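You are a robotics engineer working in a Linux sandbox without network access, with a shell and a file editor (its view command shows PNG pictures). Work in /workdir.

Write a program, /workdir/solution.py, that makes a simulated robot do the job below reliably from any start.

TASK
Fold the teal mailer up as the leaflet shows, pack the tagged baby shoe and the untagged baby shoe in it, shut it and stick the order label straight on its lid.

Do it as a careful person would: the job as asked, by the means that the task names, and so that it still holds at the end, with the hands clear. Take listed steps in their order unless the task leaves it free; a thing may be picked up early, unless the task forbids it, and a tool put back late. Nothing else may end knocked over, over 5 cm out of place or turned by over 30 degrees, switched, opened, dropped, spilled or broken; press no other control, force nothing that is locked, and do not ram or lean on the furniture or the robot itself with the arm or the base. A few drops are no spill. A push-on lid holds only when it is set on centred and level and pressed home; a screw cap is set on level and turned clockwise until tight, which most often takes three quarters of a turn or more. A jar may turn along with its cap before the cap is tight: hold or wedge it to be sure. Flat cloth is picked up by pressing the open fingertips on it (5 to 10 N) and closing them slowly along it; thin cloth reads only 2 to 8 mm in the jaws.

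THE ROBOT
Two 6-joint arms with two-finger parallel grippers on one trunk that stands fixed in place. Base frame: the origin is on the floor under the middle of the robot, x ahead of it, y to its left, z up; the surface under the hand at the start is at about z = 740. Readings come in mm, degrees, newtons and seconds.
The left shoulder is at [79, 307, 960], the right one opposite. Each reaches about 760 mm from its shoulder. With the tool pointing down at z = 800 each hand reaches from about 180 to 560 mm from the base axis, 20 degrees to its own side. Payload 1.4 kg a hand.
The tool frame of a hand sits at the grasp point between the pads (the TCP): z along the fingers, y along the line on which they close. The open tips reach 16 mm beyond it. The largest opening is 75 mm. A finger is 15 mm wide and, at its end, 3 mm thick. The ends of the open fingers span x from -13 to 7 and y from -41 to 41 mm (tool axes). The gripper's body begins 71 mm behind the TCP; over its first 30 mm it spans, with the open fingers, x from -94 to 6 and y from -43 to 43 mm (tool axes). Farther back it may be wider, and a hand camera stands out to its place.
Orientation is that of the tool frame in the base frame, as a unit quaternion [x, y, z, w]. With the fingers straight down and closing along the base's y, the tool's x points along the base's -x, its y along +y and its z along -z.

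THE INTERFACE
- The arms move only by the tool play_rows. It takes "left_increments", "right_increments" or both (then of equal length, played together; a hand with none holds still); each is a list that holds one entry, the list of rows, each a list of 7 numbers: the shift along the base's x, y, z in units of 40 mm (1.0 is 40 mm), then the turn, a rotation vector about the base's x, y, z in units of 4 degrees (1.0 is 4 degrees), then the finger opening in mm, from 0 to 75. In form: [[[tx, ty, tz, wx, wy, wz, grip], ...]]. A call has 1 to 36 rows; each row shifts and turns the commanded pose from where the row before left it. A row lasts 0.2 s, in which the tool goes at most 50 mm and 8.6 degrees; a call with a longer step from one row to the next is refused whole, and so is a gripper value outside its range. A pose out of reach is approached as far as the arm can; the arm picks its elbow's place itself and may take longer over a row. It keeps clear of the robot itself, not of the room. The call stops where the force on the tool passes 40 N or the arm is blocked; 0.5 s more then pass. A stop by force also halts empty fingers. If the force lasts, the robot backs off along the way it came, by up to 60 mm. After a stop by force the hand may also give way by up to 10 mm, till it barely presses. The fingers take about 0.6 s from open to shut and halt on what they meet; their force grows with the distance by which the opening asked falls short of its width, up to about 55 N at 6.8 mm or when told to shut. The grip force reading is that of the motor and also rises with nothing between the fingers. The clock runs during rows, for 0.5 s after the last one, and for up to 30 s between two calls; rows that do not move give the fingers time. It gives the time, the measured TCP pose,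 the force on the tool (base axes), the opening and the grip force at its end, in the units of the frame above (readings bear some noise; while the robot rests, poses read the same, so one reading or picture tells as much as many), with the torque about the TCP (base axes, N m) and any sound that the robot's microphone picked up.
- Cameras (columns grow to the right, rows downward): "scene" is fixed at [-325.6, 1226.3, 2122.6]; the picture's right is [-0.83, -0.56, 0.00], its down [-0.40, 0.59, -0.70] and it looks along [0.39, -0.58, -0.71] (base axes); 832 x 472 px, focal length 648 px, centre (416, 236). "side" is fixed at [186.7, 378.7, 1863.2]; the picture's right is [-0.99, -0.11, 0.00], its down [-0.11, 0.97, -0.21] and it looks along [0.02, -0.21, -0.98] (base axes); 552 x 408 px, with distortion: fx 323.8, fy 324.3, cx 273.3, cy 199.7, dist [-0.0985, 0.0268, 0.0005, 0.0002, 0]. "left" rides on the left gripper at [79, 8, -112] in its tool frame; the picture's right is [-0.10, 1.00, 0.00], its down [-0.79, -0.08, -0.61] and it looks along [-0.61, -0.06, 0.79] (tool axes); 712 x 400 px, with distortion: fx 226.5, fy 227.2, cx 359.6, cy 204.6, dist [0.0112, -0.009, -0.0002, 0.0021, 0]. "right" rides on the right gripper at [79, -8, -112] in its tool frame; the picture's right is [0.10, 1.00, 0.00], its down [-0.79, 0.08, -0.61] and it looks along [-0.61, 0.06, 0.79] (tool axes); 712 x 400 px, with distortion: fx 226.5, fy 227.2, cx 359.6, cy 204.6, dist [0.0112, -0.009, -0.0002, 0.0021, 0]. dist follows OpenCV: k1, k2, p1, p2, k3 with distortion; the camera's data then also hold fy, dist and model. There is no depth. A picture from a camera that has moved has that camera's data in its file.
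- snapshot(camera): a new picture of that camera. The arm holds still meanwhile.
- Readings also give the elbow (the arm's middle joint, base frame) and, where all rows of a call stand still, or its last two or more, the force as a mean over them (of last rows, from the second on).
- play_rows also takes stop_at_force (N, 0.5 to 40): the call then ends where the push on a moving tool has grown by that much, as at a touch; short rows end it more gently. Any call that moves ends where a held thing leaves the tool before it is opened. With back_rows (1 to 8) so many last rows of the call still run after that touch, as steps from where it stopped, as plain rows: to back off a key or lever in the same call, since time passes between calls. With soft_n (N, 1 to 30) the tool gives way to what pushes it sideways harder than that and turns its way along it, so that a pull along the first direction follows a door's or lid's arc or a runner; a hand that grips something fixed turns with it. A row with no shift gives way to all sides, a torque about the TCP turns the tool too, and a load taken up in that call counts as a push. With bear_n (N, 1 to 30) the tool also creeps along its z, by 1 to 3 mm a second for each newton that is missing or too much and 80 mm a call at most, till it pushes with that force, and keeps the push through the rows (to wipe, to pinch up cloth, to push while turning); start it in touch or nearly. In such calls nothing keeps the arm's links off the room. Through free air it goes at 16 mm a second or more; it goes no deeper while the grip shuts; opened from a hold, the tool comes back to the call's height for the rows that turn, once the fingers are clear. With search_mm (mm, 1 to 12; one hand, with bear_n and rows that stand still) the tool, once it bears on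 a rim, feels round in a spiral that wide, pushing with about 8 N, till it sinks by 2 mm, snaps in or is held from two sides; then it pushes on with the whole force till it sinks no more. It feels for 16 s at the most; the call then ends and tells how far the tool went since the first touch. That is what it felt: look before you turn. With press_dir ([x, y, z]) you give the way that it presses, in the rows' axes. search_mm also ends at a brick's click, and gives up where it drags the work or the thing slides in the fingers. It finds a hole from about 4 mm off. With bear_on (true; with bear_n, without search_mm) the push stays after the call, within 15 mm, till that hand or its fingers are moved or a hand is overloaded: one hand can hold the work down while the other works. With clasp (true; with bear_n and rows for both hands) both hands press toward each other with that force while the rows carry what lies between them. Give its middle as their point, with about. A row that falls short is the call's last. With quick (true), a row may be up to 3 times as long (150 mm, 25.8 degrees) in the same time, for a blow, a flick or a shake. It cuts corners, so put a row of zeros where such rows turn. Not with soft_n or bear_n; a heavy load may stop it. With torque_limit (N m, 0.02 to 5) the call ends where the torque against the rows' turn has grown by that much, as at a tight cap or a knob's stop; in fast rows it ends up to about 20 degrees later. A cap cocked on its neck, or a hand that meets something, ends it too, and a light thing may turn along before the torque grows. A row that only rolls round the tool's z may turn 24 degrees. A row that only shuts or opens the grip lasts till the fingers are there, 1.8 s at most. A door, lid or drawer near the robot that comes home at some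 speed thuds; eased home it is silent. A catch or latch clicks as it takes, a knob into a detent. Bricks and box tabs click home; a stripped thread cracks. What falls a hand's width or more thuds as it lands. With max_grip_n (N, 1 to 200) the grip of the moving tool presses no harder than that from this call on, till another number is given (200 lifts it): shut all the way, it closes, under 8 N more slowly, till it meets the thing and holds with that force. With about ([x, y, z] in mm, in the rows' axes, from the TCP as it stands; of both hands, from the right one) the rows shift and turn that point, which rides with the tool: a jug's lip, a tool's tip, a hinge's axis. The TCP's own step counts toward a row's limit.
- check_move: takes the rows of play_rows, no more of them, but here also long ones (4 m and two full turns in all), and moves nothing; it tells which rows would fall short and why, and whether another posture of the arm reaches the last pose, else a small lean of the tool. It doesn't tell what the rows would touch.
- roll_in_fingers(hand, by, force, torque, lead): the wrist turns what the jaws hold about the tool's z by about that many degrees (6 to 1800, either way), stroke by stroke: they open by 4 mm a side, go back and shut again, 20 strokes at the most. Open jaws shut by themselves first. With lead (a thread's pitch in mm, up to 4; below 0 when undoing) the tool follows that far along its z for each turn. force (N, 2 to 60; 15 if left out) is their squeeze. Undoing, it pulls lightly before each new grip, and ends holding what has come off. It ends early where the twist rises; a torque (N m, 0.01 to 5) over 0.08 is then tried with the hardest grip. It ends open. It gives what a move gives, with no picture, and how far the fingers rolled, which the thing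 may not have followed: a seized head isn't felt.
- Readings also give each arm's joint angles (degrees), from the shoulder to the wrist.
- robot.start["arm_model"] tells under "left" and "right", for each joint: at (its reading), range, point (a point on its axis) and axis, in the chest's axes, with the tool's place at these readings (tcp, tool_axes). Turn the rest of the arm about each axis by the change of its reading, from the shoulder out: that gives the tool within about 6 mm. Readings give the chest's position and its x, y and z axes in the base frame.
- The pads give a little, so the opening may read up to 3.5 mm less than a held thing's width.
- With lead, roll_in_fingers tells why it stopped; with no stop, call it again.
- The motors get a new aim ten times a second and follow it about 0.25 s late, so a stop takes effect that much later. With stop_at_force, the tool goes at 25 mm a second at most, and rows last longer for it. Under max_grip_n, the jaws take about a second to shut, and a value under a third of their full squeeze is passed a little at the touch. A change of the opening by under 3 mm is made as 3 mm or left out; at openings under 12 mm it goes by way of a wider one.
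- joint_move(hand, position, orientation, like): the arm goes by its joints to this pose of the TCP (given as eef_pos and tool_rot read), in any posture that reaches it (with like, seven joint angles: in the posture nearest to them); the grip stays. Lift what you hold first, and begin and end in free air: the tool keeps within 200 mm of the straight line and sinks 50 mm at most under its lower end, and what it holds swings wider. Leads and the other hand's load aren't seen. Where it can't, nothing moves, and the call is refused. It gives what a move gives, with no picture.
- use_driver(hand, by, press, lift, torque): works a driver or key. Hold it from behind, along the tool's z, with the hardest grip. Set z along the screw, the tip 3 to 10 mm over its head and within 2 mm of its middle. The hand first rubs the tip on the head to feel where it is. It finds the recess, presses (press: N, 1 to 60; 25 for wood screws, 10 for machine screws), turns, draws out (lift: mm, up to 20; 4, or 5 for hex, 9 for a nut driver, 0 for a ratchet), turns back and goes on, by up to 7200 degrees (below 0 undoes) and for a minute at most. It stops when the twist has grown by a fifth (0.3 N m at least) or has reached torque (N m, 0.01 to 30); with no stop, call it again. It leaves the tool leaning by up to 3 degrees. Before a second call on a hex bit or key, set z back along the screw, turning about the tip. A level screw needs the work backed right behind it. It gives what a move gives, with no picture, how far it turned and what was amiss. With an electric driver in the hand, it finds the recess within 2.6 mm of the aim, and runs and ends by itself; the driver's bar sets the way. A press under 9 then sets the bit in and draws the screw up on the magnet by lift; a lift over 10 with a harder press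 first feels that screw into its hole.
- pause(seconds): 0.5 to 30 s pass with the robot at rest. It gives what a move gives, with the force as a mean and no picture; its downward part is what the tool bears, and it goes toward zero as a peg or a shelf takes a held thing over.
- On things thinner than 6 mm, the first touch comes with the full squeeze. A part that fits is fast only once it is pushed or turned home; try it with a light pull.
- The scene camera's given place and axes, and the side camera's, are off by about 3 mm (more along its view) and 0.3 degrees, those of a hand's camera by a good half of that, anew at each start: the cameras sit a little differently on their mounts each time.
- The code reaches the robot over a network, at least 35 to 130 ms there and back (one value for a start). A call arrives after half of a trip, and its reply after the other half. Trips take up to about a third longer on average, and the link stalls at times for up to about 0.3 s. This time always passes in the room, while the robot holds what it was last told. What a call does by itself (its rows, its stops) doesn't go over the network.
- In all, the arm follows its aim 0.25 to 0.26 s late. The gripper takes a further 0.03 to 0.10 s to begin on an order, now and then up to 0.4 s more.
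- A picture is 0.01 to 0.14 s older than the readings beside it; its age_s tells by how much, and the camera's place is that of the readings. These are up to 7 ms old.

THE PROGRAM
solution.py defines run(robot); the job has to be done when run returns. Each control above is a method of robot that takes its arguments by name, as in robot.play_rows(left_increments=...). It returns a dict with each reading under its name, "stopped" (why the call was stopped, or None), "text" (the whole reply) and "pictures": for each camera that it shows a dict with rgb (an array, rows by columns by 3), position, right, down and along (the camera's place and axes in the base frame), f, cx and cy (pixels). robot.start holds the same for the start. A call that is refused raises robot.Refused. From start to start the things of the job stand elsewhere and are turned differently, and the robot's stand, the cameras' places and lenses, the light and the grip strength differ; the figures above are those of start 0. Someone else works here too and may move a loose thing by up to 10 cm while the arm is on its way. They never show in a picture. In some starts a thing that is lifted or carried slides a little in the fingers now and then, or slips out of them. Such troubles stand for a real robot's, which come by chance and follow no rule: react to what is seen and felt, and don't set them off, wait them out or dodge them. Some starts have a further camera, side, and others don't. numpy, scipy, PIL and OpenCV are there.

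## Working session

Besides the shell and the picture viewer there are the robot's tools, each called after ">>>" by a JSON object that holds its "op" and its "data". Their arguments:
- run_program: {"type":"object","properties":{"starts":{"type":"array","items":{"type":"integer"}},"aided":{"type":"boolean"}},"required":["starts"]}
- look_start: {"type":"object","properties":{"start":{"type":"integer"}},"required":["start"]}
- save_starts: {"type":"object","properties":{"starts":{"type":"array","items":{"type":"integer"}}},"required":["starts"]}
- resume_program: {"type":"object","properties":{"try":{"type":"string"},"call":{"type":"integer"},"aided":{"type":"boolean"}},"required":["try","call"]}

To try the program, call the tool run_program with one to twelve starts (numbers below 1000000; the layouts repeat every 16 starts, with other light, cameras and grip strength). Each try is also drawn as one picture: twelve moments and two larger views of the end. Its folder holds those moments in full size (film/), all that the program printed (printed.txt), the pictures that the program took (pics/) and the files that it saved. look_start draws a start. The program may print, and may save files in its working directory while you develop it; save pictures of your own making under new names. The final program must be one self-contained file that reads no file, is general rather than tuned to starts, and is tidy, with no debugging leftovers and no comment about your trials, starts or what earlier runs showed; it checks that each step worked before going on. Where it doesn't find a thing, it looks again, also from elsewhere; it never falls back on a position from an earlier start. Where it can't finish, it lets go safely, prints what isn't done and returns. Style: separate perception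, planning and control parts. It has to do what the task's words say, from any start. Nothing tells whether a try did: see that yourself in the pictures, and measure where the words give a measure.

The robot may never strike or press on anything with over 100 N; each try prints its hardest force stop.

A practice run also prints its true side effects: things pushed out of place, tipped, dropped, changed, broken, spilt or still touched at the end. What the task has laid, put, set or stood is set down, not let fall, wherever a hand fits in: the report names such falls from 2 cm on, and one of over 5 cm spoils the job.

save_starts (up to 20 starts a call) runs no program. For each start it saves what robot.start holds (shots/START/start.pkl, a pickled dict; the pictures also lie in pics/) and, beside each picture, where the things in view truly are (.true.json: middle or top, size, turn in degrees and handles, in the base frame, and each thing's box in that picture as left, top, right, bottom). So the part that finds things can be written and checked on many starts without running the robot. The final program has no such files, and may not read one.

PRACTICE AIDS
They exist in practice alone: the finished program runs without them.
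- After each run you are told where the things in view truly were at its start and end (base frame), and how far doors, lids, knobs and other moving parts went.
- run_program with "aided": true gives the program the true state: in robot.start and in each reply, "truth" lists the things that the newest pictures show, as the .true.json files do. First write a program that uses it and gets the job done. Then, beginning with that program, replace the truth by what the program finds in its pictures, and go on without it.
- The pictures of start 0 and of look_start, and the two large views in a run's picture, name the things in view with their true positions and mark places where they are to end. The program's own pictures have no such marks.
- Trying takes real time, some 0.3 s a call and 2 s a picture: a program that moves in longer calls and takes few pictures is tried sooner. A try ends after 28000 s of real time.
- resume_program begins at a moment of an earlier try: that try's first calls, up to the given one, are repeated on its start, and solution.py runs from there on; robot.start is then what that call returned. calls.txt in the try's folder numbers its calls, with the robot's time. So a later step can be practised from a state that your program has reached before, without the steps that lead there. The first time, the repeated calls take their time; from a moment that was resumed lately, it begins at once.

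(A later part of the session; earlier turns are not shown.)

```bash
cd /workdir && cat src/b_mailer.py src/d_recipes.py
```

```text
# =============================================================================
# The things
# =============================================================================

# The mailer's frame lies at the middle of its base, x to its right, y toward the lid.
CARD = 1.7
WALL_Y, WALL_H = 62.0, 58.1
SIDE_X, TOP_X, INNER_X, INNER_END = 85.9, 143.9, 148.6, 205.5
EAR_X, EAR_END = 83.3, 140.8
LID_Y, TUCK_Y, TUCK_END = 120.1, 241.8, 294.8
WING_X, WING_END = 77.4, 127.5

_FRONT = [(0, -108.8), (4.5, -109.7), (8.2, -112.2), (10.6, -115.8), (11.5, -120.1), (EAR_X, -120.1)]
_EAR = [(EAR_X, 118.9), (117, 116.4), (EAR_END, 103.1), (EAR_END, 64.0)]
_INNER = [(INNER_X, -59.7), (INNER_END, -56.9), (INNER_END, 56.9), (INNER_X, 59.7)]
_WING = [(80, 121.5), (95.6, 129.5), (107.6, 141.3), (118.9, 158.1), (WING_END, 175.3), (WING_END, 220),
         (WING_X, 237.8)]
_TUCK = [(73.4, TUCK_Y), (73.4, 273), (71, 283), (64.4, 290.9), (53, TUCK_END), (0, TUCK_END)]


def mirrored(half):
    """A symmetric outline from its right half, counter-clockwise."""
    half = np.array(half, float)
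    return np.vstack([half, (half * (-1, 1))[::-1][half[::-1, 0] > 0]])


BLANK_OUTLINE = mirrored(_FRONT + [(x, -y) for x, y in _EAR] + [(TOP_X, -WALL_Y)] + _INNER + [(TOP_X, WALL_Y)]
                         + _EAR[::-1] + _WING + _TUCK)


def _panels():
    """Name -> (parent, a point on the crease, the way the flat panel runs from it, corners)."""
    panels = {
        "base": (None, (0, 0), (0, 0), mirrored([(SIDE_X, -WALL_Y), (SIDE_X, WALL_Y)])),
        "front": ("base", (0, -WALL_Y), (0, -1), mirrored(_FRONT + [(EAR_X, -WALL_Y)])),
        "back": ("base", (0, WALL_Y), (0, 1), mirrored([(EAR_X, WALL_Y), (EAR_X, LID_Y)])),
        "lid": ("back", (0, LID_Y), (0, 1), mirrored([(WING_X, LID_Y), (WING_X, TUCK_Y)])),
        "tuck": ("lid", (0, TUCK_Y), (0, 1), mirrored(_TUCK))}
    ear = np.array(_EAR + [(EAR_X, 64.0)])
    halves = {
        "front ear": ("front", EAR_X, (ear * (1, -1))),
        "back ear": ("back", EAR_X, ear[::-1]),
        "outer": ("base", SIDE_X, [(SIDE_X, -WALL_Y), (TOP_X, -WALL_Y), (TOP_X, WALL_Y), (SIDE_X, WALL_Y)]),
        "top": ("outer", TOP_X, [(TOP_X, -60.0), (INNER_X, -59.7), (INNER_X, 59.7), (TOP_X, 60.0)]),
        "inner": ("top", INNER_X, _INNER),
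        "wing": ("lid", WING_X, [(WING_X, 121.5)] + _WING)}
    for hand in HANDS:
        sign = -SIDE[hand]
        for name, (parent, x, corners) in halves.items():
            parent = parent if parent in panels else f"{hand} {parent}"
            panels[f"{hand} {name}"] = (parent, (sign * x, 0), (sign, 0), (np.array(corners) * (sign, 1))[::sign])
    return panels


PANELS = _panels()
PANEL_CORNERS = [raised(panel[3], CARD / 2) for panel in PANELS.values()]


class Mailer:
    """Where the mailer lies and how far each of its creases is folded."""

    def __init__(self, frame, folds=None):
        self.frame = frame
        self.folds = dict.fromkeys(PANELS, 0.0) | (folds or {})

    def with_folds(self, folds):
        return Mailer(self.frame, self.folds | folds)

    def frames(self):
        """For each panel the pose that takes its place in the flat blank to the room."""
        frames = {None: self.frame}
        for name, (parent, crease, run, _) in PANELS.items():
            frames[name] = frames[parent] @ turn((run[1], -run[0], 0), self.folds[name], (*crease, CARD / 2))
        return np.array([frames[name] for name in PANELS])

    def polygons(self):
        return [apply(frame, corners) for frame, corners in zip(self.frames(), PANEL_CORNERS)]

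    def boxes(self):
        return [(frame, corners.min(0) - Z, corners.max(0) + Z) for frame, corners in zip(self.frames(), PANEL_CORNERS)]

    def moved_to(self, frame):
        return Mailer(frame, self.folds)


SHOE_LENGTH, SHOE_WIDTH, SHOE_HEIGHT = 111.0, 41.0, 41.0

# The label's frame lies at its middle, y along its long side, away from the end that overhangs the feeder.
LABEL_WIDTH, LABEL_LENGTH, LABEL_ON_LID = 60.0, 85.0, (19.0, 0.0)
FEEDER_HEIGHT = 75.0
FEEDER_TOP = rectangle(-60, 60, -18, 100)
LEAFLET_LEAN = 25.0


def shoe_box(frame):
    half = np.array([SHOE_LENGTH, SHOE_WIDTH]) / 2
    return frame, (*-half, 0), (*half, SHOE_HEIGHT)


class Room:
    """What stands on the table, and where the table ends; until that is seen, anything may stand anywhere."""

    def __init__(self, outline=None, leaflet_foot=640.0, label=None, shoes=()):
        self.outline, self.leaflet_foot, self.label, self.shoes = outline, leaflet_foot, label, list(shoes)

    def support(self, point):
        """How far a point lies inside the table's edge."""
        return cv2.pointPolygonTest(self.outline, (float(point[0]), float(point[1])), True)

    def fixtures(self):
        leaflet = (shift(self.leaflet_foot, 0, TABLE_Z) @ turn(Y, LEAFLET_LEAN), (0, -900, -50), (300, 900, 380))
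        if self.label is None:
            return [leaflet, (shift(z=TABLE_Z), (0, -2000, 0), (2000, 2000, FEEDER_HEIGHT + 20))]
        return [leaflet, (self.label, (*FEEDER_TOP[0], -FEEDER_HEIGHT), (*FEEDER_TOP[2], 0)),
                (self.label, (-LABEL_WIDTH / 2, -LABEL_LENGTH / 2, -2), (LABEL_WIDTH / 2, 0, 3))]

    def shoe_boxes(self, without=None):
        return [shoe_box(frame) for frame in self.shoes if frame is not without]


# =============================================================================
# Planning: the moves of each step, in the mailer's frame
# =============================================================================

class Way:
    """A waypoint: tool pose, finger opening, and the force (N) that a point of the tool is to exert."""

    def __init__(self, tool, opening, push=(0, 0, 0), point=TIP):
        self.tool, self.opening = tool, opening
        self.push, self.point = np.asarray(push, float), np.asarray(point, float)

    def on(self, frame):
        return Way(frame @ self.tool, self.opening, frame[:3, :3] @ self.push, self.point)

    def lifted(self, height):
        return Way(shift(z=height) @ self.tool, self.opening)

    def opened(self, opening):
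        return Way(self.tool, opening, self.push, self.point)


def attitude(inward=0.0, ahead=0.0, yaw=0.0):
    """Tool rotation on a bench: fingers down and closing along x, turned by yaw, then pointed inward and ahead."""
    return spin((ahead, inward, 0)) @ spin(Z * yaw) @ facing(-Z, -Y)


class Bench:
    """A hand's own axes at the mailer: x toward its side, y away from the robot; the left hand's are mirrored."""

    def __init__(self, hand, lid_side=None):
        self.hand = hand
        self.axes = spin(Z * -90 * SIDE.get(lid_side, 0)) @ np.diag([-SIDE[hand], 1, 1])
        self.mirror = np.array([1, -SIDE[hand], 1])

    def way(self, rotation, point, target, opening, push=(0, 0, 0)):
        """The waypoint that puts a point of the tool on a target."""
        point = self.mirror * point
        return Way(place(self.axes @ rotation * self.mirror, point, self.axes @ target), opening,
                   self.axes @ push, point)

    def locate(self, tool, point):
        return apply(tool, self.mirror * point) @ self.axes


def ray(angle, run=X):
    """Direction of a panel that is folded up by this angle."""
    return run * cosd(angle) + Z * sind(angle)


def crease_moment(angle, stiffness):
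    """Moment (N mm) that folds a fresh crease so far."""
    return stiffness * min(angle, 0.45 * angle + 5.5)


def by(hand, ways):
    """Ways paired with their hand. Each move lists its telling ways so, for choosing where to make it."""
    return [(hand, way) for way in ways]


class Press:
    """Closed fingers that bear straight down on a spot."""

    def __init__(self, bench, rotation, spot, force, height=CARD):
        self.hand, self.spot = bench.hand, bench.axes @ (*spot, height)
        touch = bench.way(rotation, TIP, (*spot, height), 0)
        self.hover = touch.lifted(45)
        self.landing = [touch.lifted(3)] + [Way(touch.tool, 0, -f * Z) for f in (1, 3, 6, force)]

    def braced(self, push):
        """The press, leaning against a push of the other hand."""
        return Way(self.landing[-1].tool, 0, self.landing[-1].push - push)

    def ways(self):
        return by(self.hand, self.landing[-1:])


class Flap:
    """A flat panel that one finger of the open jaws takes up by its edge."""

    OPENING = 40.0

    def __init__(self, name, bench, holder, hinge, run, length, stiffness, rotation=attitude(), leans=(10, 30)):
        self.name, self.bench, self.hand, self.holder = name, bench, bench.hand, holder
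        self.hinge, self.run = np.array([*hinge, 0.0]), np.array([*run, 0.0])
        self.length, self.stiffness, self.rotation, self.leans = length, stiffness, rotation, leans
        self.edge = bench.axes @ (self.hinge + length * self.run)
        self.inward = bench.axes @ -self.run
        self.grip = 3.0 + 0.9 * max(stiffness, 1.7)
        self.hover = self.way(length + 9, 0).lifted(60)

    def finger(self, opening=OPENING, above=0.0):
        """The point of the outer finger that touches the card."""
        corner = np.clip(-20 * self.rotation[2, 0], -5, 5)
        return np.array([corner, np.sign(self.rotation[:, 1] @ self.run) * opening / 2, TIP[2] - above])

    def way(self, radius, angle, radial=0.0, across=0.0, rise=0.0, above=0.0, opening=OPENING, down=0.0):
        """The finger at a radius and angle about the crease, pushing toward the crease and across the card."""
        lean = spin(np.cross(Z, self.run) * (self.leans[0] + rise * (self.leans[1] - self.leans[0])))
        target = self.hinge + radius * ray(angle, self.run) - down * Z
        push = across * ray(angle + 90, self.run) - radial * ray(angle, self.run)
        return self.bench.way(lean @ self.rotation, self.finger(opening, above), target, opening, push)

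    def polar(self, tool):
        """Radius and angle of the finger about the crease."""
        offset = self.bench.locate(tool, self.finger()) - self.hinge
        return np.hypot(offset @ self.run, offset[2]), np.degrees(np.arctan2(offset[2], offset @ self.run))

    def landing(self, overhangs):
        """Down beside the edge: on the table, or just below the card where that overhangs the table."""
        if overhangs:
            return [self.way(self.length + 7, 0, down=6)]
        return [self.way(self.length + 7, 0, across=-force) for force in (1, 2.5, 5)]

    def catching(self, overhangs):
        if overhangs:
            return [self.way(self.length, 0, self.grip, down=6)]
        return [self.way(self.length, 0, self.grip + 3, -5), self.way(self.length, 0, self.grip, -1)]

    def lifting(self, radius, top):
        return [self.way(radius, angle, self.grip * np.interp(angle, (40, 80), (1, 0.8)),
                         crease_moment(angle, self.stiffness) / self.length)
                for angle in np.linspace(0, top, int(top / 8) + 2)]

    def leaving(self, radius, top):
        clear = self.way(radius + 14, top - 10)
        return [self.way(radius + 2, top), self.way(radius + 12, top - 10), clear.on(shift(*(-25 * self.inward)))]

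    def ways(self):
        return self.holder.ways() + by(self.hand, self.catching(False)[:1] + self.lifting(self.length, 60)[::3])


class FoldedFlap(Flap):
    """A flap that is folded far over, so that it springs back to about upright."""

    def __init__(self, *flap, last, press, rest, **options):
        super().__init__(*flap, **options)
        self.last, self.press, self.rest = last, press, rest

    def behind(self, angle):
        """The finger beside the raised edge, which is to meet it a little above the tip."""
        above = min(12.0, self.length * sind(angle) - 3)
        return self.way(self.length, angle, above=above).on(shift(*(-12 * self.inward))), above

    def sweeping(self, start):
        """From behind the raised flap over to its last angle."""
        above, radius = self.behind(start)[1], self.length - 13
        ways = [self.way(self.length, angle, np.interp(angle, (25, 55, 85), (self.grip - 1, 2, 0)),
                         crease_moment(angle, self.stiffness) / self.length, (angle - start) / 130,
                         np.interp(angle, (start, 85), (above, 12)))
                for angle in np.linspace(start, 85, 5)]
        ways += [self.way(radius, angle, 0, crease_moment(angle, self.stiffness) / radius + extra,
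                          min(1, (angle - start) / 130), opening=np.interp(angle, (100, 140), (40, 22)))
                 for angle, extra in [(angle, 0) for angle in np.linspace(100, self.last, 4)] + [(self.last, self.press)]]
        return ways

    def returning(self):
        radius = self.length - 13
        return [self.way(radius, self.last - 10, rise=1, opening=22), self.way(radius + 4, 120, rise=0.6, opening=34),
                self.way(radius + 8, 70, rise=0.3), self.way(radius + 8, 70, rise=0.3).lifted(70)]

    def ways(self):
        return super().ways() + by(self.hand, self.sweeping(29)[::2])


def first_folds(lid_side):
    """Front wall, far wing, near wing and tuck flap of a blank whose lid points to that side."""
    lid, front = Bench(lid_side, lid_side), Bench(OTHER[lid_side], lid_side)
    on_base, on_lid = Press(lid, attitude(40), (30, -30), 20), Press(front, attitude(45), (-155, -10), 14)
    wings = [FoldedFlap(f"{side} wing", lid, on_lid, (195, sign * WING_X), (0, sign), WING_END - WING_X, 2.0,
                        attitude(20, 0, 90), leans=(9, 9), last=175, press=6, rest=93)
             for side, sign in ((OTHER[lid_side], 1), (lid_side, -1))]
    return [FoldedFlap("front", front, on_base, (WALL_Y, -30), (1, 0), WALL_H, 3.0, last=152, press=2.5, rest=77),
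            *wings,
            FoldedFlap("tuck", lid, on_lid, (TUCK_Y, -10), (1, 0), TUCK_END - TUCK_Y, 3.0, last=172, press=2, rest=91)]


class BackWall:
    """The hand pinches the near wing and steers the lid so that it folds the back wall."""

    OVER = ((8, -8), (20, -20), (35, -35), (50, -48), (70, -62), (90, -75), (110, -88), (125, -100), (140, -112),
            (150, -121))
    BACK = ((130, -108, 0.65), (105, -85, 0.35), (82, -64, 0))
    RESULT = {"back": 63, "lid": -65}

    def __init__(self, lid_side):
        self.hand, self.bench = lid_side, Bench(lid_side, lid_side)
        self.holder = Press(Bench(OTHER[lid_side], lid_side), attitude(22), (20, -10), 20)

    def way(self, wall, lid, share=1.0, opening=0.0):
        target = (WALL_Y, -77, CARD / 2) + WALL_H * ray(wall) + 92 * ray(wall + lid) + 33 * ray(wall + lid + 90)
        force = share * (crease_moment(wall, 3) + crease_moment(-lid, 3) + 20) / WALL_H
        return self.bench.way(attitude(36 - wall - lid, 0, 90), np.zeros(3), target, opening, force * ray(wall + 90))

    def folding(self, start):
        return [self.way(wall, lid) for wall, lid in self.OVER if wall > start]

    def returning(self):
        return [self.way(*stage) for stage in self.BACK]

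    def ways(self):
        return self.holder.ways() + by(self.hand, self.folding(0)[::2] + self.returning())


class Ear:
    """The hand pinches an ear from above and twists it inward."""

    def __init__(self, hand, wall):
        self.hand, self.bench, self.wall, self.name = hand, Bench(hand), wall, f"{hand} {wall} ear"
        self.holder = Press(Bench(OTHER[hand]), attitude(25), (175, -20), 14)
        self.sign, self.radius, self.height, self.tilt, self.first, self.lean = {
            "front": (-1, 34, 44, 0, 20, 12), "back": (1, 48, 46, 30, 0, 8)}[wall]

    def way(self, angle, opening=0.0, aside=0.0):
        up, along = ear_axes(self.sign, self.lean, angle)
        target = (EAR_X, self.sign * (WALL_Y + aside), CARD / 2) + self.height * up + self.radius * along
        rotation = facing(-up * cosd(self.tilt) - along * sind(self.tilt), along * self.sign)
        return self.bench.way(rotation, np.zeros(3), target, opening)

    def astride(self, wall_angle, ear_angle):
        """The open jaws about the ear as it stands."""
        angle = max(self.first, ear_angle)
        aside = 40 * (cosd(wall_angle) - sind(self.lean)) + self.radius * sind(angle - ear_angle + 2)
        return self.way(angle, 50, 0.6 * aside), self.way(angle)

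    def twisting(self, start):
        return [self.way(angle) for angle in np.linspace(max(self.first, start), 150, 8)[1:]]

    def returning(self):
        return [self.way(angle) for angle in (126, 102, 78)]

    def ways(self):
        return self.holder.ways() + by(self.hand, [self.astride(70, -5)[0]] + self.twisting(0)[::2])


def ear_axes(sign, lean, angle):
    """Directions of an ear's crease and of the ear itself, on a wall that leans outward."""
    inward = np.array([0, -sign * cosd(lean), sind(lean)])
    return ray(90 - lean, sign * Y), X * cosd(angle) + inward * sind(angle)


def on_inner_wall(outer, rolled, radius, y):
    """A point of the inner wall, for the outer wall's angle and that of each of the two creases above it."""
    return ((SIDE_X, y, CARD / 2) + (TOP_X - SIDE_X) * ray(outer) + (INNER_X - TOP_X) * ray(outer + rolled)
            + radius * ray(outer + 2 * rolled))


class OuterWall(Flap):
    """The side panel is taken up by its edge, pinched, and pulled upright once, so that it stays half raised."""

    Y_AT = -8.0

    def __init__(self, hand, holder):
        super().__init__(f"{hand} outer", Bench(hand), holder, (146.2, self.Y_AT), (1, 0), INNER_END - 146.2, 1.2)
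        self.result = {f"{hand} outer": 38, f"{hand} top": 10, f"{hand} inner": 15}

    def astride(self, target, opening, lean=10.0, push=(0, 0, 0)):
        return self.bench.way(attitude(lean), (0, -opening / 2, 0), target, opening, push)

    def reaching(self):
        return [self.astride((213, self.Y_AT, 45), 45), self.astride((211, self.Y_AT, 24), 45)]

    def gathering(self):
        return [self.astride(on_inner_wall(outer, rolled, 57, self.Y_AT), opening, lean,
                             force * ray(outer + 2 * rolled + 90))
                for outer, rolled, opening, lean, force in
                ((0, 12, 45, 10, 0), (5, 20, 45, 10, 0.4), (14, 27, 32, 6, 0.6), (25, 31, 16, 3, 0.6))]

    def pinch(self, outer, rolled, share=1.0):
        return self.bench.way(attitude(90 - outer - 2 * rolled), np.zeros(3),
                              on_inner_wall(outer, rolled, 57, self.Y_AT), 0,
                              share * crease_moment(outer, 2) / WALL_H * ray(outer + 90))

    def raising(self):
        return [self.pinch(*stage) for stage in ((40, 24), (55, 17), (70, 11), (86, 5), (65, 8, 0.5), (42, 12, 0))]

    def ways(self):
        return super().ways() + by(self.hand, self.reaching() + self.raising()[::2])


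def outer_walls():
    return [OuterWall("right", Press(Bench("left"), attitude(30, 0, 90), (25, -5), 16)),
            OuterWall("left", Press(Bench("right"), attitude(15), (25, -30), 16))]


class Uprights:
    """One hand holds the front wall upright; the other draws the back wall up by its ear, then bears on both ears."""

    FINGER = (0, -39, 16)

    def __init__(self, hand):
        self.hand, self.helper = hand, OTHER[hand]

    def pinch(self, height=28.0, opening=0.0, force=0.0):
        return Bench(self.hand).way(attitude(30, 0, 90), TIP, (45, -WALL_Y, height), opening, -force * Z)

    def on_ear(self, lean, push=(0, 0, 0), inward=0.0, ahead=-2.0):
        up, along = ear_axes(1, lean, 79)
        target = (EAR_X - inward, WALL_Y, CARD / 2) + 55.2 * up + 23 * along
        return Bench(self.helper).way(attitude(18, ahead, 90), self.FINGER, target, 75, push)

    def drawing(self, lean):
        return [self.on_ear(lean).lifted(3), self.on_ear(lean, -Z), self.on_ear(lean - 1, (-0.4, -0.5, -2.5), 1),
                self.on_ear(lean - 5, (-1, -1, -3.5), 4), self.on_ear(12, (-1, -0.8, -4), 4)]

    def bearing(self, tool):
        """The rest of the way, with a sideways push that corrects the finger's drift so far."""
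        aside = -1 + np.clip(0.2 * (83.5 - Bench(self.helper).locate(tool, self.FINGER)[0]), -1.5, 1.5)
        last = self.on_ear(-1, (aside, 0, -9), 4, 0)
        return [self.on_ear(6, (aside, -0.6, -4), 4), self.on_ear(0, (aside, -0.3, -5), 4, 0),
                Way(last.tool, 75, last.push)]

    def ways(self):
        return by(self.hand, [self.pinch()]) + by(self.helper, [self.on_ear(30), self.on_ear(0)])


class InnerWall:
    """One finger pushes the side upright, both roll the inner wall down, clamp it and push its tabs home."""

    Y_AT = -20.0

    def __init__(self, hand, holder=None):
        self.hand, self.bench, self.holder = hand, Bench(hand), holder
        self.result = {f"{hand} outer": 90, f"{hand} top": 88, f"{hand} inner": 92, "front": 90, "back": 91,
                       f"{hand} front ear": 90, f"{hand} back ear": 90}
        self.hover = self.inner_finger((190, self.Y_AT, 125), 30, 0)

    def inner_finger(self, target, lean, opening, push=(0, 0, 0)):
        return self.bench.way(attitude(lean), (0, opening / 2 + 3, 16), target, opening, push)

    def outer_finger(self, height, lean, opening, down=0.0, inward=1.0):
        return self.bench.way(attitude(lean, np.interp(lean, (0, 20), (12, 0))), (0, -max(opening, 6) / 2, 16),
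                              (86.8, self.Y_AT, height), opening, (-inward, 0, -down))

    def reaching(self):
        return [self.inner_finger((185, self.Y_AT, 66), 35, 0)]

    def raising(self, rolled_already=0.0):
        stages = ((33, 12, 38, 5, 0), (45, 17, 44, 20, 0.3), (58, 19, 50, 38, 0.5), (70, 20, 55, 48, 0.7),
                  (80, 21, 55, 48, 1), (90, 21, 55, 48, 1.2))
        return [self.inner_finger(on_inner_wall(outer, max(rolled, rolled_already), 39, self.Y_AT), lean, opening,
                                  force * ray(outer + 2 * rolled + 90))
                for outer, rolled, lean, opening, force in stages]

    def rolling(self):
        return [self.outer_finger(*stage) for stage in ((50, 38, 48, 1, 1.2), (49, 18, 44, 2, 1.2),
                                                        (42, 4, 39, 2.5, 1.2), (28, 0, 31, 2.5, 1.2), (15, 0, 22, 2))]

    def clamp(self, down=0.0):
        return self.outer_finger(14, 0, 0, down)

    def astride(self, height, opening):
        return self.bench.way(attitude(0, 12), TIP, (EAR_X, self.Y_AT - max(0, height - 13) / 12, height), opening)

    def ways(self):
        ways = by(self.hand, self.reaching() + self.raising()[::2] + self.rolling()[::2])
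        return ways + (self.holder.ways() if self.holder else [])


def inner_walls():
    return [InnerWall("right"), InnerWall("left", Press(Bench("right"), attitude(20, 12), (26, -25), 14))]


BOX_HEIGHT = 61.0
LABEL_PLACE = shift(*LABEL_ON_LID, BOX_HEIGHT)


class Lid:
    """One hand's closed fingers bring the lid over; the other steadies the box, then guides the tuck flap in."""

    RESULT = {"lid": 90, "tuck": 90, "left wing": 90, "right wing": 90}

    def __init__(self, hand):
        self.hand, self.helper = hand, OTHER[hand]

    @staticmethod
    def on_lid(ajar, along, above, x):
        return (x, WALL_Y, 59) + along * ray(ajar, -Y) + above * ray(ajar + 90, -Y)

    def pinch(self, height=47.0, opening=0.0, force=0.0, x=40.0, y=-WALL_Y):
        return Bench(self.helper).way(attitude(60, 0, 90), TIP, (x, y, height), opening, (0, force / 4, -force))

    def unpinching(self):
        return [self.pinch(70, 14, x=62), self.pinch(72, 0, x=65, y=-100)]

    def push(self, ajar, slant=None, share=1.0, off=0.0, aside=0.0):
        """The fingers on the lid when it is so far ajar; they push at a slant from straight down."""
        slant = ajar if slant is None else slant
        along, x = np.interp(ajar, (60, 100), (68, 76)), np.interp(ajar, (100, 150), (15, 35))
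        force = share * 3 * (8 + 0.45 * max(0, 147 - ajar)) / along / cosd(ajar - slant)
        above = 1.5 + off + max(0, -cosd(ajar)) * (0.6 * (WING_X - x) + 3)
        rotation = attitude(np.interp(ajar, (50, 88), (45, 68)), np.interp(ajar, (110, 150), (0, 12)))
        return Bench(self.hand).way(rotation, (5, 0, 16), self.on_lid(ajar, along, above, x + aside), 0,
                                    -force * ray(slant + 90, -Y))

    def raising(self, start):
        stages = ((140,), (125,), (110,), (92, 75), (86, 60), (78, 45), (72, 36))
        return [self.push(start)] + [self.push(*stage) for stage in stages if stage[0] < start]

    def lowering(self):
        return [self.push(58, 22), self.push(48, 14)]

    def guide(self, ajar, fold, radius, force=0.0, off=0.0):
        """The helper's fingers on the outside of the tuck flap."""
        outward = ray(ajar - fold + 90, -Y)
        target = self.on_lid(ajar, TUCK_Y - LID_Y, 0, -5) + radius * ray(ajar - fold, -Y) + (4 + off) * outward
        return Bench(self.helper).way(attitude(45, 10, 90), TIP, target, 0, -force * outward)

    def tucking(self):
        """The ways of both hands."""
        guides = ((46, 91, 36), (44, 102, 36, 0.9), (42, 112, 36, 1.6), (34, 112, 36, 1.6), (26, 112, 36, 1.6),
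                  (18, 108, 27, 1.6), (18, 100, 22, 0, 30))
        pushes = ((48, 14), (44, 25), (42, 35), (34, 30), (26, 26), (15, 18, 1.4), (12, 0, 1.4))
        return {self.helper: [self.guide(*stage) for stage in guides],
                self.hand: [self.push(*stage) for stage in pushes]}

    def closing(self):
        return [self.push(6, 0, 1.5), self.push(0, 0, 1.5), self.push(0, 0, 3)]

    def press(self, x, y, force):
        """A press on the shut lid, at a spot given in the mailer's frame."""
        return Press(Bench(self.hand), attitude(45), (-SIDE[self.hand] * x, y), force, BOX_HEIGHT)

    def ways(self):
        return (by(self.hand, [self.push(154, share=0, off=14, aside=100), *self.raising(154)[::2], self.push(0)])
                + by(self.helper, [self.pinch(), self.unpinching()[-1], self.guide(46, 91, 36, off=25)]))


class LabelGrip:
    """A pinch on the label's free end; its ways lie in the label's frame."""

    PITCH, DEPTH, HANG = 35.0, 34.0, 41.0
    FREE = LABEL_LENGTH / 2 + DEPTH

    def __init__(self, hand, skew, camera_side):
        self.hand, self.skew, self.camera_side = hand, skew, camera_side

    def way(self, y, z, opening, pitch=PITCH, by_lower_finger=False):
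        rotation = spin(ray(90 - pitch, Y) * self.skew) @ facing(ray(-pitch, Y), X * self.camera_side)
        lower = -np.sign(rotation[:, 1] @ (Y + Z)) * opening / 2 * by_lower_finger
        return Way(place(rotation, TIP + lower * Y, (0, y, z)), opening)

    def hover(self):
        return self.way(-70, 8, 24)

    def pinch(self):
        return self.way(-self.DEPTH, 2, 24)

    def peeling(self):
        return [self.way(-28, 24, 0), self.way(-15, 55, 0), self.way(-15, 75, 0)]

    def label_in_tool(self):
        """Frame of the label as it hangs from the fingers."""
        return invert(self.way(0, 0, 0).tool) @ turn(X, -self.HANG) @ shift(y=self.DEPTH)

    def load(self):
        """Spheres that cover the label, in the tool's frame."""
        return np.c_[apply(self.label_in_tool(), raised(rectangle(-22, 22, 0, 35))), np.full(4, 8.0)]

    def laying(self):
        """The label's far end meets the lid first and stays put while the rest is let down."""
        return [self.way(LABEL_LENGTH / 2 - self.FREE * cosd(angle), self.FREE * sind(angle), 0)
                for angle in (self.HANG, 33, 25, 16, 9)]

    def unsticking(self):
        """The jaws open and tip up, which peels the glue off the lower finger."""
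        y = 2 - self.DEPTH
        return ([self.way(y, 10, 0)] + [self.way(y, 8, 16, by_lower_finger=True)] * 2
                + [self.way(y + 2, 4, 16, 55, True), self.way(y + 2, 4, 10, 70, True)])

    def withdrawing(self):
        y = 2 - self.DEPTH
        return [self.way(y - 30, 4, 10, 70, True), self.way(y - 30, 50, 10, 60)]

    def ways(self):
        return by(self.hand, [way.on(LABEL_PLACE) for way in self.laying()[::4] + self.withdrawing()])
```

```bash
cd /workdir && cat src/d_routes.py
```

```text
# =============================================================================
# Planning: where to work, and how to get there
# =============================================================================

TRUNK = (np.eye(4), (-400, -700, 600), (110, 700, 905))
TABLE = (np.eye(4), (0, -2000, 500), (2000, 2000, TABLE_Z))
FACING_AWAY = -90.0


def shortfall(value, wanted):
    """Penalty for a value that falls short."""
    return np.maximum(0.0, wanted - value) ** 2 / 10


def spheres_at(hand, way):
    return arm_spheres(hand, inverse(hand, way.tool), way.opening)


def strain(model, way, obstacles):
    """Penalty of a waypoint for joints near their limits and for a hand near the table or obstacles."""
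    q = model.joints(way.tool)
    margin, spheres = joint_margin(q), model.spheres(q, way.opening)[HAND]
    body = spheres[PALM.start:]
    return (shortfall(margin, 14) + 100 * (margin < 1) + shortfall(obstacles.clearance(spheres), 25)
            + 3 * shortfall((body[:, 2] - body[:, 3]).min() - TABLE_Z, 10))


def spread_out(points, count):
    """Numbers of so many points, picked to lie far from each other."""
    distances = np.linalg.norm(points - points.mean(0), axis=1)
    picked = []
    for _ in range(min(count, len(points))):
        picked.append(int(distances.argmax()))
        distances = np.linalg.norm(points[:, None] - points[picked], axis=2).min(1)
    return picked


def rest_way(hand):
    """Where a hand waits, out of the other's way and looking down on its side of the table."""
    return Way(place(spin(Z * -SIDE[hand] * 10) @ DOWN, TIP, (290, SIDE[hand] * 380, TABLE_Z + 195)), 75)


def outward_way(hand, x=400.0, y=230.0):
    """A hand's camera looks out over its own side of the table."""
    return Way(place(spin(Z * SIDE[hand] * 60) @ DOWN, TIP, (x, SIDE[hand] * y, TABLE_Z + 180)), 75)


def viewpoints():
    """Hands and places from which to look for a thing that is missing."""
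    for hand in HANDS:
        yield hand, outward_way(hand)
        yield hand, Bench(hand).way(attitude(10, 15, 40), TIP, (80, 0, 190), 75).on(planar(400, 0, FACING_AWAY))
        yield hand, outward_way(hand, 470, 380)
        yield hand, outward_way(hand, 280, 380)
        yield hand, rest_way(hand)


def plan_travel(model, start, goal, obstacles, other_arm, load):
    """Steps (joint angles, opening) from one waypoint to another, and the least gap to the other arm."""
    def rise(way, height):
        lift = max(0.0, TABLE_Z + height - apply(way.tool, TIP)[2])
        steps = np.linspace(0, lift, int(np.ceil(lift / 22)) + 1)
        return [(model.reach(way.lifted(step).tool), way.opening) for step in steps]

    def swing(a, b):
        count = int(max(np.abs(a - b).max() / 4, gap(forward(model.hand, a), forward(model.hand, b))[0] / 22)) + 1
        return [(q, goal.opening) for q in np.linspace(a, b, count + 1)[1:]]

    def gaps(q, opening):
        spheres = model.spheres(q, opening)[BELOW_ELBOW]
        if len(load):
            spheres = np.vstack([spheres, carried(model.tool_at(q), load)])
        return obstacles.clearance(spheres), clearance(spheres, other_arm)

    best = (np.inf,)
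    rest = model.joints(rest_way(model.hand).tool)
    for by_rest, height in itertools.product((False, True), (0, 60, 100, 140, 180, 220)):
        up, down = rise(start, height), rise(goal, height)[::-1]
        stops = [up[-1][0]] + [rest] * by_rest + [down[0][0]]
        across = [step for a, b in zip(stops, stops[1:]) for step in swing(a, b)]
        hurry = 2.0 * (len(up) + len(down)) + len(across)
        if hurry < best[0]:
            found = np.array([gaps(*step) for step in up[1:] + across + down[1:]])
            cost = hurry + shortfall(found.min(1), 30).sum()
            if cost < best[0]:
                best = (cost, up + up[-1:] + across[1::2] + down[:1] + down, found[:, 1].min())
    return best[1:]


def calibration_ways(model, picture, blank, obstacles, heights, count, posture):
    """Places, far apart in joint space, from which a hand's camera sees much of the blank."""
    outline = apply(blank, outline_samples(BLANK_OUTLINE, 30.0)[0])
    middle = planar(*apply(blank, 60 * Y)[:2], FACING_AWAY)
    ways, joints, seen = [], [], []
    for inward, ahead, yaw, *target in itertools.product((0, 25, 48), (-6, 10, 25), (-25, 15, 55, 95),
                                                         (-40, 70, 180, 290), (-90, 0, 70), heights):
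        way = Bench(model.hand).way(attitude(inward, ahead, yaw), TIP, target, 75).on(middle)
        q = inverse(model.hand, way.tool)
        if joint_margin(q) > 10 and obstacles.clearance(arm_spheres(model.hand, q, 75)[BELOW_ELBOW]) > 30:
            ways.append(way)
            joints.append(q)
            seen.append(picture.shows(picture.project(outline, way.tool @ model.mount)).mean())
    good = np.flatnonzero(np.array(seen) >= min(0.6, np.percentile(seen, 75)))
    left = list(good[spread_out(np.array(joints)[good] * (1.5, 1.5, 1, 1, 1, 0.6), count)])
    ordered = []
    while left:
        left.sort(key=lambda index: -np.abs(joints[index] - posture).max())
        posture = joints[left[-1]]
        ordered.append(ways[left.pop()])
    return ordered


def rim_of(mailer):
    """Points all over the mailer's rims, in its own frame."""
    frames = mailer.moved_to(np.eye(4)).frames()[RIM_PANEL[::5]]
    return np.einsum("nij,nj->ni", frames[:, :3, :3], RIM_POINTS[::5]) + frames[:, :3, 3]


class Stance:
    """The best place for the mailer, near a given heading, for the hands to make some moves at it."""

    def __init__(self, moves, mailer, yaw, room, models):
        self.yaw, self.room, self.models = yaw, room, models
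        self.obstacles, self.rim = Blocks(room.fixtures() + [TRUNK]), rim_of(mailer)
        self.least_support = -20 if mailer.folds["back"] < 30 else 10
        self.edges = [move.edge for move in moves if isinstance(move, Flap)]
        ways = [pair for move in moves for pair in move.ways()]
        features = [np.r_[1e4 * SIDE[hand], way.tool[:3, 3], 150 * way.tool[:3, :3].ravel()] for hand, way in ways]
        self.ways = [ways[index] for index in spread_out(np.array(features), 26)]
        self.frame = self.search()
        self.least = self.cost(self.frame)

    def cost(self, frame, bound=np.inf):
        cost = (wrap(heading(frame) - self.yaw) ** 2 / 40
                + 2 * shortfall(self.obstacles.distance(apply(frame, self.rim)).min(), 30)
                + shortfall(min(map(self.room.support, apply(frame, PANEL_CORNERS[0]))), self.least_support)
                + sum(3 * shortfall(abs(self.room.support(apply(frame, edge)) - 3), 24) for edge in self.edges))
        for hand, way in self.ways:
            if cost < bound:
                cost += strain(self.models[hand], way.on(frame), self.obstacles)
        return cost

    def search(self):
        best = (np.inf, None)

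        def consider(x, y, yaw):
            pull = np.hypot(x - 380, y) / 60
            return min(best, (pull + self.cost(planar(x, y, yaw), best[0] - pull), (x, y, yaw)))

        for x, y in sorted(itertools.product(range(300, 501, 40), range(-160, 241, 40)), key=lambda p: abs(p[1])):
            best = consider(x, y, self.yaw)
        for step in (20, 20, 10, 10, 5):
            for move in np.vstack([np.eye(3), -np.eye(3)]) * (step, step, step / 3):
                best = consider(*(best[1] + move))
        return planar(*best[1])

    def room_needed(self):
        """Spheres that cover the hands at their work."""
        return np.vstack([spheres_at(hand, way.on(self.frame))[HAND] for hand, way in self.ways])


def along(frames, spacing):
    """Frames on a route, with a turn of one degree counted as two millimetres."""
    return [blend(a, b, t) for a, b in zip(frames, frames[1:])
            for t in np.linspace(0, 1, int(np.dot(gap(a, b), (1, 2)) / spacing) + 2)[1:]]


def plan_route(mailer, goal, room):
    """Frames through which the mailer slides to a goal, clear of the fixtures and of the table's edge."""
    obstacles, rim = Blocks(room.fixtures() + [TRUNK]), rim_of(mailer)

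    def cost(route):
        return 3 * len(route) + sum(1.2 + shortfall(obstacles.distance(apply(frame, rim)).min(), 35) / 2
                                    + shortfall(room.support(apply(frame, 20 * Y)), 70) / 2
                                    for frame in along(route, 25))

    direct = [mailer.frame, goal]
    middle = blend(*direct, 0.5)[:3, 3]
    return min([direct] + [[mailer.frame, pose(blend(*direct, t)[:3, :3], middle + (x, y, 0)), goal]
                           for x, y, t in itertools.product((-70, 0, 70), range(-140, 141, 70), (0, 0.5, 1))], key=cost)


def room_on_route(mailer, route):
    """Spheres that cover the mailer on a route."""
    points = np.vstack([apply(frame, rim_of(mailer)) for frame in route[:1] + along(route, 30)])
    return np.c_[points, np.full(len(points), 15.0)]


class Stroke:
    """Both hands press on the flat blank and slide it along; the ways lie in the base frame."""

    FORCE, SPAN = 8.0, 105.0

    def __init__(self, start, goal, centre):
        self.start, self.goal = start, goal
        across = blend(start, goal, 0.5)[1, :3]
        self.spots = {hand: (*centre, CARD) + SIDE[hand] * self.SPAN * across for hand in HANDS}

    def spot(self, hand, t):
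        return apply(blend(self.start, self.goal, t), self.spots[hand])

    def way(self, hand, t, down=0.0, drag=0.0):
        rotation = spin(X * -SIDE[hand] * 20) @ spin(Y * -10) @ spin(Z * -SIDE[hand] * 20) @ DOWN
        onward = self.spot(hand, t + 0.01) - self.spot(hand, t)
        push = drag * onward / (np.linalg.norm(onward) + 0.1) - down * Z
        return Way(place(rotation, TIP, self.spot(hand, t)), 0, push)

    def landing(self, hand):
        return [self.way(hand, 0).lifted(4)] + [self.way(hand, 0, force) for force in (1, 3, self.FORCE)]

    def sliding(self, hand):
        return [self.way(hand, t, self.FORCE, 0.6 * self.FORCE) for t in np.linspace(0, 1, 7)]

    def further(self, hand, tool, behind):
        """The last way, sent on by as much as the finger lags behind."""
        return Way(shift(*behind) @ tool, 0, self.sliding(hand)[-1].push)

    def reached(self, tips):
        """The blank's frame if it has followed the fingertips."""
        lines = [points["left"] - points["right"] for points in (tips, self.spots)]
        yaw = np.subtract(*[np.degrees(np.arctan2(line[1], line[0])) for line in lines])
        return planar(*(sum(tips.values()) - spin(Z * yaw) @ sum(self.spots.values()))[:2] / 2, yaw)


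def plan_stroke(route, room, models):
    """A stroke over the first part of a route."""
    distance, angle = gap(*route[:2])
    share = 1 / np.ceil(max(distance / 220, angle / 52, 1e-3))
    obstacles = Blocks(room.fixtures() + [TRUNK])

    def cost(stroke):
        return sum(strain(models[hand], stroke.way(hand, t), obstacles)
                   + shortfall(room.support(stroke.spot(hand, t)), 40)
                   + np.abs(stroke.spots[hand] - 40 * Y).max() / 20
                   + 100 * (panel_at(stroke.spots[hand] + raised(rectangle(-12, 12, -12, 12))) == 255).sum()
                   for hand in HANDS for t in (0, 0.5, 1))

    return min((Stroke(route[0], blend(*route[:2], share), centre)
                for centre in itertools.product((-70, -35, 0, 35, 70), (-30, 10, 50, 90))), key=cost)


def plan_carry(mailer, route, room, models):
    """The hand, and its pinch on the front wall in the mailer's frame, that can draw the mailer along a route."""
    obstacles, frames = Blocks(room.fixtures() + [TRUNK]), route[:1] + along(route, 90)
    lean = 90 - mailer.folds["front"]
    options = []
    for hand, side, tilt, x in itertools.product(HANDS, (1, -1), (-15, 0, 20, 35), (-25, 25)):
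        rotation = facing(ray(0.6 * lean - 90, Y), side * X) @ spin(Y * -tilt)
        way = Way(pose(rotation, (x, -WALL_Y - 40 * sind(lean), 40)), 36)
        cost = abs(tilt - 15) / 20 + sum(strain(models[hand], way.on(frame), obstacles) for frame in frames)
        options.append((cost, hand, way))
    return min(options, key=lambda option: option[0])[1:]


class ShoeGrip:
    """A grip across a shoe's middle, pitched along the shoe; a skew or a roll helps where reach is short."""

    HEIGHT, OPENING = 20.0, 72.0

    def __init__(self, hand, turned, pitch, skew, roll):
        self.hand = hand
        self.holding = spin(Y * -pitch) @ DOWN
        self.taking = spin(Z * (turned + skew)) @ spin(X * roll) @ self.holding
        self.awkwardness = abs(pitch - 10) / 10 + abs(skew) / 3 + abs(roll) / 1.5

    def take(self, shoe):
        return Way(place(self.taking, TIP, self.HEIGHT * Z), self.OPENING).on(shoe)

    def put(self, spot):
        return Way(place(self.holding, TIP, (self.HEIGHT + 1) * Z), 0).on(spot)

    def load(self):
        """Spheres that cover the held shoe, in the tool's frame."""
        ends = np.array([[-36, 0, 0], [36, 0, 0]]) @ self.holding + TIP
        return beads(*ends, 22, 4)


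def plan_shoe_grip(shoe, spots, obstacles, models):
    """The best grip on a shoe that is to go to a spot, given for each hand that may do it."""
    def cost(grip):
        ways = [grip.take(shoe), grip.take(shoe).lifted(70), grip.put(spots[grip.hand])]
        return grip.awkwardness + sum(strain(models[grip.hand], way, obstacles) for way in ways)

    grips = [ShoeGrip(*choice) for choice in
             itertools.product(spots, (0, 180), (-10, 10, 25, 40), (0, -15, 15), (0, -12, 12, -24, 24))]
    best = (np.inf, None)
    for grip in sorted(grips, key=lambda grip: grip.awkwardness):
        if grip.awkwardness < best[0] and cost(grip) < best[0]:
            best = (cost(grip), grip)
    return best[1]


def box_spots(mailer, y):
    """For each hand the frame in which it sets a shoe down in the box."""
    return {hand: mailer.frame @ shift(0, y, 1) @ turn(Z, 90 - 90 * SIDE[hand]) for hand in HANDS}


def plan_parking(shoe, others, needed, room, models):
    """For the hand on its side, a free spot for a shoe that is in the way."""
    hand = "left" if shoe[1, 3] > 0 else "right"
    obstacles, grip = Blocks(room.fixtures() + [TRUNK] + others), ShoeGrip(hand, 0, 10, 0, 0)

    def cost(spot):
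        ends = apply(spot, [(-60, 0, 0), (60, 0, 0)])
        return (shortfall(Blocks([shoe_box(spot)]).clearance(needed), 60) / 2 + gap(spot, shoe)[0] / 40
                + strain(models[hand], grip.take(spot), obstacles) + shortfall(obstacles.distance(ends).min(), 45)
                + sum(shortfall(room.support(end), 40) for end in ends))

    return {hand: min((planar(x, SIDE[hand] * y, SIDE[hand] * yaw) for x, y, yaw
                       in itertools.product(range(260, 581, 40), range(300, 661, 40), (0, 60))), key=cost)}


def plan_label_grips(label, room, models):
    """For each side that the camera may be on, the best pinch on the label, with its penalty."""
    hand = "left" if label[1, 3] > 0 else "right"
    obstacles = Blocks(room.fixtures()[:1] + [TRUNK])

    def cost(grip):
        return abs(grip.skew) / 4 + sum(strain(models[hand], way.on(label), obstacles)
                                        for way in (grip.hover(), grip.pinch(), grip.peeling()[-1]))

    grips = [min((LabelGrip(hand, skew, side) for skew in range(-32, 33, 8)), key=cost) for side in (1, -1)]
    return [(cost(grip), grip) for grip in grips]
```

```bash
cd /workdir && cat src/e_control.py
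```

```text
# =============================================================================
# Control
# =============================================================================

def pushing_torque(hand, way):
    """Joint torques for a push, lessened where the soft joints would trail the command too far."""
    q = inverse(hand, way.tool)
    torque = joint_torque(hand, q, way.point, way.push)
    lead = gap(forward(hand, q), forward(hand, q + torque / Arm.STIFFNESS))[0]
    return torque * min(1.0, Arm.LONGEST_LEAD / (lead + 1e-6))


class Arm:
    """What is known of one arm: its model, its readings and what it was last told."""

    FRICTION = np.array([0.3, 0.4, 0.35, 0.38, 0.44, 0.38])
    FRICTION_PER_LOAD = np.array([0.04, 0.055, 0.06, 0.15, 0.25, 0.15])
    STIFFNESS = np.radians([80.0, 80.0, 80.0, 10.0, 10.0, 10.0])
    LONGEST_LEAD = 92.0

    def __init__(self, hand, start):
        self.hand = hand
        self.reading = start
        tool = pose(np.array(start["arm_model"][hand]["tool_axes"]).T, start[hand + "_eef_pos"])
        self.model = ArmModel(hand, invert(tool) @ Picture(hand, start["pictures"][hand], {}).pose)
        self.opening = min(75.0, self.width)
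        self.rebase()

    def read_pose(self):
        return pose(Rotation.from_quat(self.reading[self.hand + "_tool_rot"]).as_matrix(),
                    self.reading[self.hand + "_eef_pos"])

    def posture(self):
        q = inverse(self.hand, self.read_pose())
        return q, gravity_torque(self.hand, q), q - inverse(self.hand, self.command)

    @property
    def tool(self):
        """Where the fingers truly are."""
        return self.model.tool(self.posture())

    @property
    def goal(self):
        """Where the fingers were last sent."""
        return self.model.tool_at(self.aim)

    @property
    def width(self):
        return self.reading[self.hand + "_width"]

    @property
    def force(self):
        return np.array(self.reading[self.hand + "_force"])

    def command_for(self, q, opening, torque):
        """Commanded pose that sends the joints to q with this torque, their friction made up for."""
        self.slack = np.clip(self.slack + (q - self.aim) / 0.2, -1, 1)
        self.trim = self.trim * np.exp(-np.abs(q - self.aim) / 8)
        self.aim, self.opening, self.torque = q, opening, torque
        friction = self.FRICTION + self.FRICTION_PER_LOAD * np.abs(torque - gravity_torque(self.hand, q))
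        wanted = q + friction * self.slack + self.trim + torque / self.STIFFNESS
        return forward(self.hand, np.clip(wanted, JOINT_RANGE[:, 0] + 0.5, JOINT_RANGE[:, 1] - 0.5))

    def row_to(self, command):
        step = (command[:3, 3] - self.command[:3, 3]) / 40
        twist = spin_vector(command[:3, :3] @ self.command[:3, :3].T) / 4
        self.command = command
        return [float(v) for v in (*step, *twist, np.clip(self.opening, 0, 75))]

    def rebase(self):
        """After a stop the robot's command is where the arm stands."""
        self.command = self.read_pose()
        self.aim = self.posture()[0]
        self.trim, self.slack, self.torque = np.zeros((3, 6))


class Rig:
    """Both arms: moves through true poses, and pictures with true camera poses."""

    def __init__(self, robot):
        self.robot = robot
        self.arms = {hand: Arm(hand, robot.start) for hand in HANDS}
        self.models = {hand: arm.model for hand, arm in self.arms.items()}
        self.gains = {}
        self.clicks = 0

    def __getitem__(self, hand):
        return self.arms[hand]

    def take(self, reply):
        for arm in self.arms.values():
            arm.reading = reply
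        self.clicks += str(reply.get("heard", "")).count("click")
        return reply

    def develop(self, camera, reply):
        picture = Picture(camera, reply["pictures"][camera],
                          {hand: (arm.posture(), arm.width) for hand, arm in self.arms.items()})
        picture.register(self.models)
        gain = self.gains[camera] if camera in self.gains else white_balance(picture)
        if gain is not None:
            picture.gain = gain
        return picture

    def snapshot(self, camera):
        return self.develop(camera, self.robot.snapshot(camera=camera))

    def play(self, tracks, **options):
        """Plays lists of (joint angles, opening, torque), one per hand.

        Any stop relaxes both arms, so the idle one is told its push again. A card that slides
        out from between the jaws is no reason to stop: the rest of the track is played."""
        idle = {hand: [(arm.aim, arm.opening, arm.torque)] for hand, arm in self.arms.items()
                if hand not in tracks and arm.torque.any()}
        rows, steps = {hand: [] for hand in tracks}, []
        for index, step in enumerate(zip(*tracks.values())):
            legs = {hand: (self[hand].command, self[hand].command_for(*aim)) for hand, aim in zip(tracks, step)}
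            count = int(np.ceil((np.array([gap(*leg) for leg in legs.values()]) / (49.0, 8.5)).max() + 1e-9))
            for hand, leg in legs.items():
                rows[hand] += [self[hand].row_to(blend(*leg, (i + 1) / count)) for i in range(count)]
            steps += [index] * count
        for first in range(0, len(steps), 36):
            batch = {hand + "_increments": [rows[hand][first:first + 36]] for hand in rows}
            reply = self.take(self.robot.play_rows(**batch, **options))
            if reply["stopped"] or "out of reach" in reply["text"]:
                for hand in HANDS if reply["stopped"] else tracks:
                    self[hand].rebase()
                row = re.search(r"row (\d+).*held thing", reply["stopped"] or "")
                if not row:
                    raise Failed(f"a move was cut short ({reply['stopped'] or 'out of reach'})")
                if idle:
                    self.play(idle)
                done = steps[min(first + int(row.group(1)), len(steps) - 1)]
                return self.play({hand: track[done:] for hand, track in tracks.items()}, **options)

    def move(self, legs, **options):
        """Plays legs, each a speed (mm/s) and a list of waypoints for each hand; the hands keep in step."""
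        tracks = {hand: [] for hand in legs[0][1]}
        last = {hand: (self[hand].goal, self[hand].opening, self[hand].torque) for hand in tracks}
        for speed, paths in legs:
            for ways in zip(*paths.values()):
                ends = {hand: (way.tool, way.opening, pushing_torque(hand, way)) for hand, way in zip(paths, ways)}
                gaps = np.array([(*gap(last[hand][0], ends[hand][0]),
                                  np.abs((ends[hand][2] - last[hand][2]) / Arm.STIFFNESS).max())
                                 for hand in paths]).max(axis=0)
                count = int(max(1, np.ceil(gaps / (0.2 * speed, min(6.0, 0.08 * speed), 1.5)).max()))
                for hand, t in itertools.product(paths, np.arange(1, count + 1) / count):
                    tool = blend(last[hand][0], ends[hand][0], t)
                    q = self.models[hand].reach(tool)
                    if np.dot(gap(tool, self.models[hand].tool_at(q)), (1, 1)) > 25:
                        raise Failed(f"the {hand} hand cannot reach where it is needed")
                    tracks[hand].append((q, *(a + t * (b - a) for a, b in zip(last[hand][1:], ends[hand][1:]))))
                last = ends
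        self.play(tracks, **options)

    def grip(self, hand, opening, rows=3, **options):
        self.play({hand: [(self[hand].aim, opening, self[hand].torque)] * rows}, **options)
        return self[hand].width

    def settle(self, *hands, within=1.5, tries=3):
        """Trims the commands of free hands until they rest where they were sent."""
        for _ in range(tries):
            off = [self[hand] for hand in hands if gap(self[hand].tool, self[hand].goal)[0] > within]
            if not off:
                break
            for arm in off:
                error = arm.aim - arm.posture()[0]
                behind = error * arm.slack > 0
                arm.trim = np.clip(arm.trim + np.where(behind, 0.9, 0.3) * error, -2.0, 2.0)
                arm.slack = np.where(np.abs(error) > 0.12, np.sign(error), arm.slack)
            self.play({arm.hand: [(arm.aim, arm.opening, arm.torque)] for arm in off})


NO_LOAD = np.zeros((0, 4))


class Worker:
    """The robot together with what it knows of the mailer and the room."""

    def __init__(self, robot):
        self.rig = Rig(robot)
        self.mailer, self.room = None, Room()
        self.presses = {}

    def obstacles(self):
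        return Blocks([TABLE, TRUNK] + self.room.fixtures() + self.room.shoe_boxes()
                      + (self.mailer.boxes() if self.mailer else []))

    def here(self, hand):
        return Way(self.rig[hand].goal, self.rig[hand].opening)

    def in_mailer(self, hand):
        """Where a hand truly is, in the mailer's frame."""
        return invert(self.mailer.frame) @ self.rig[hand].tool

    def go(self, hand, *legs, frame=np.eye(4), **options):
        """Follows legs, each a speed and the waypoints, which lie in the given frame."""
        self.rig.move([(speed, {hand: [way.on(frame) for way in ways]}) for speed, *ways in legs], **options)

    def work(self, hand, *legs, **options):
        self.go(hand, *legs, frame=self.mailer.frame, **options)

    def travel(self, hand, way, load=NO_LOAD):
        """Goes to a waypoint through free air; the other hand makes way if it is idle."""
        if self.rig[hand].torque.any():
            self.go(hand, (100, self.here(hand)), (60, self.here(hand).lifted(12)))
        self.presses.pop(hand, None)
        other = self.rig[OTHER[hand]]

        def plan():
            return plan_travel(self.rig.models[hand], self.here(hand), way, self.obstacles(),
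                               spheres_at(other.hand, self.here(other.hand)), load)

        steps, gap_to_other = plan()
        if gap_to_other < 20 and not other.torque.any() and not self.is_resting(other.hand):
            self.rest(other.hand, make_way=False)
            steps, gap_to_other = plan()
        if gap_to_other < -3:
            raise Failed("the arms are in each other's way")
        self.rig.play({hand: [(q, opening, np.zeros(6)) for q, opening in steps]})

    def is_resting(self, hand):
        return gap(self.rig[hand].goal, rest_way(hand).tool)[0] < 30

    def rest(self, hand, make_way=True):
        if self.is_resting(hand):
            return
        if make_way:
            return self.travel(hand, rest_way(hand))
        steps, _ = plan_travel(self.rig.models[hand], self.here(hand), rest_way(hand), self.obstacles(),
                               spheres_at(OTHER[hand], self.here(OTHER[hand])), NO_LOAD)
        self.rig.play({hand: [(q, opening, np.zeros(6)) for q, opening in steps]})

    def look(self, *hands, doubtful=None):
        """Brings the mailer's model up to date from the hands' cameras; gives how far the mailer had moved."""
        tracker = MailerTracker([self.rig.snapshot(hand) for hand in hands])
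        before, doubtful = self.mailer, doubtful or {}
        found = tracker.fit(before, doubtful)
        if not tracker.explains(*found):
            found = max(found, tracker.fit(tracker.find_again(before), doubtful), key=lambda fit: tracker.score(fit[0]))
        if not tracker.explains(*found):
            raise Failed("the mailer does not look as it should")
        self.mailer = found[0]
        return np.dot(gap(before.frame, self.mailer.frame), (1, 2))

    def expect(self, folds):
        self.mailer = self.mailer.with_folds(folds)

    def approach(self, hand, way, holder=None, doubtful=None):
        """Brings a hand to a waypoint at the mailer and the holder down on it, and looks whether it has moved."""
        self.travel(hand, way.on(self.mailer.frame))
        lands = holder is not None and not np.array_equal(self.presses.get(holder.hand), holder.spot)
        if lands:
            self.travel(holder.hand, holder.hover.on(self.mailer.frame))
        if self.look(hand, *[OTHER[hand]] * lands, doubtful=doubtful) > 25:
            raise Failed("the mailer was not where it had been")
        if lands:
            self.bear_down(holder)
            self.look(hand)

    def bear_down(self, press):
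        self.work(press.hand, (100, press.landing[0].lifted(15)), (40, *press.landing))
        self.presses[press.hand] = press.spot

    def let_go(self):
        """Both hands relax, open a little and rise clear."""
        for hand in sorted(HANDS, key=lambda hand: self.rig[hand].torque.any()):
            arm = self.rig[hand]
            try:
                self.rig.play({hand: [(arm.posture()[0], min(75.0, arm.width + 14), np.zeros(6))] * 3}, max_grip_n=200)
                self.rest(hand)
            except Failed as trouble:
                print(f"The {hand} hand could not withdraw: {trouble}.")
        self.presses.clear()
```

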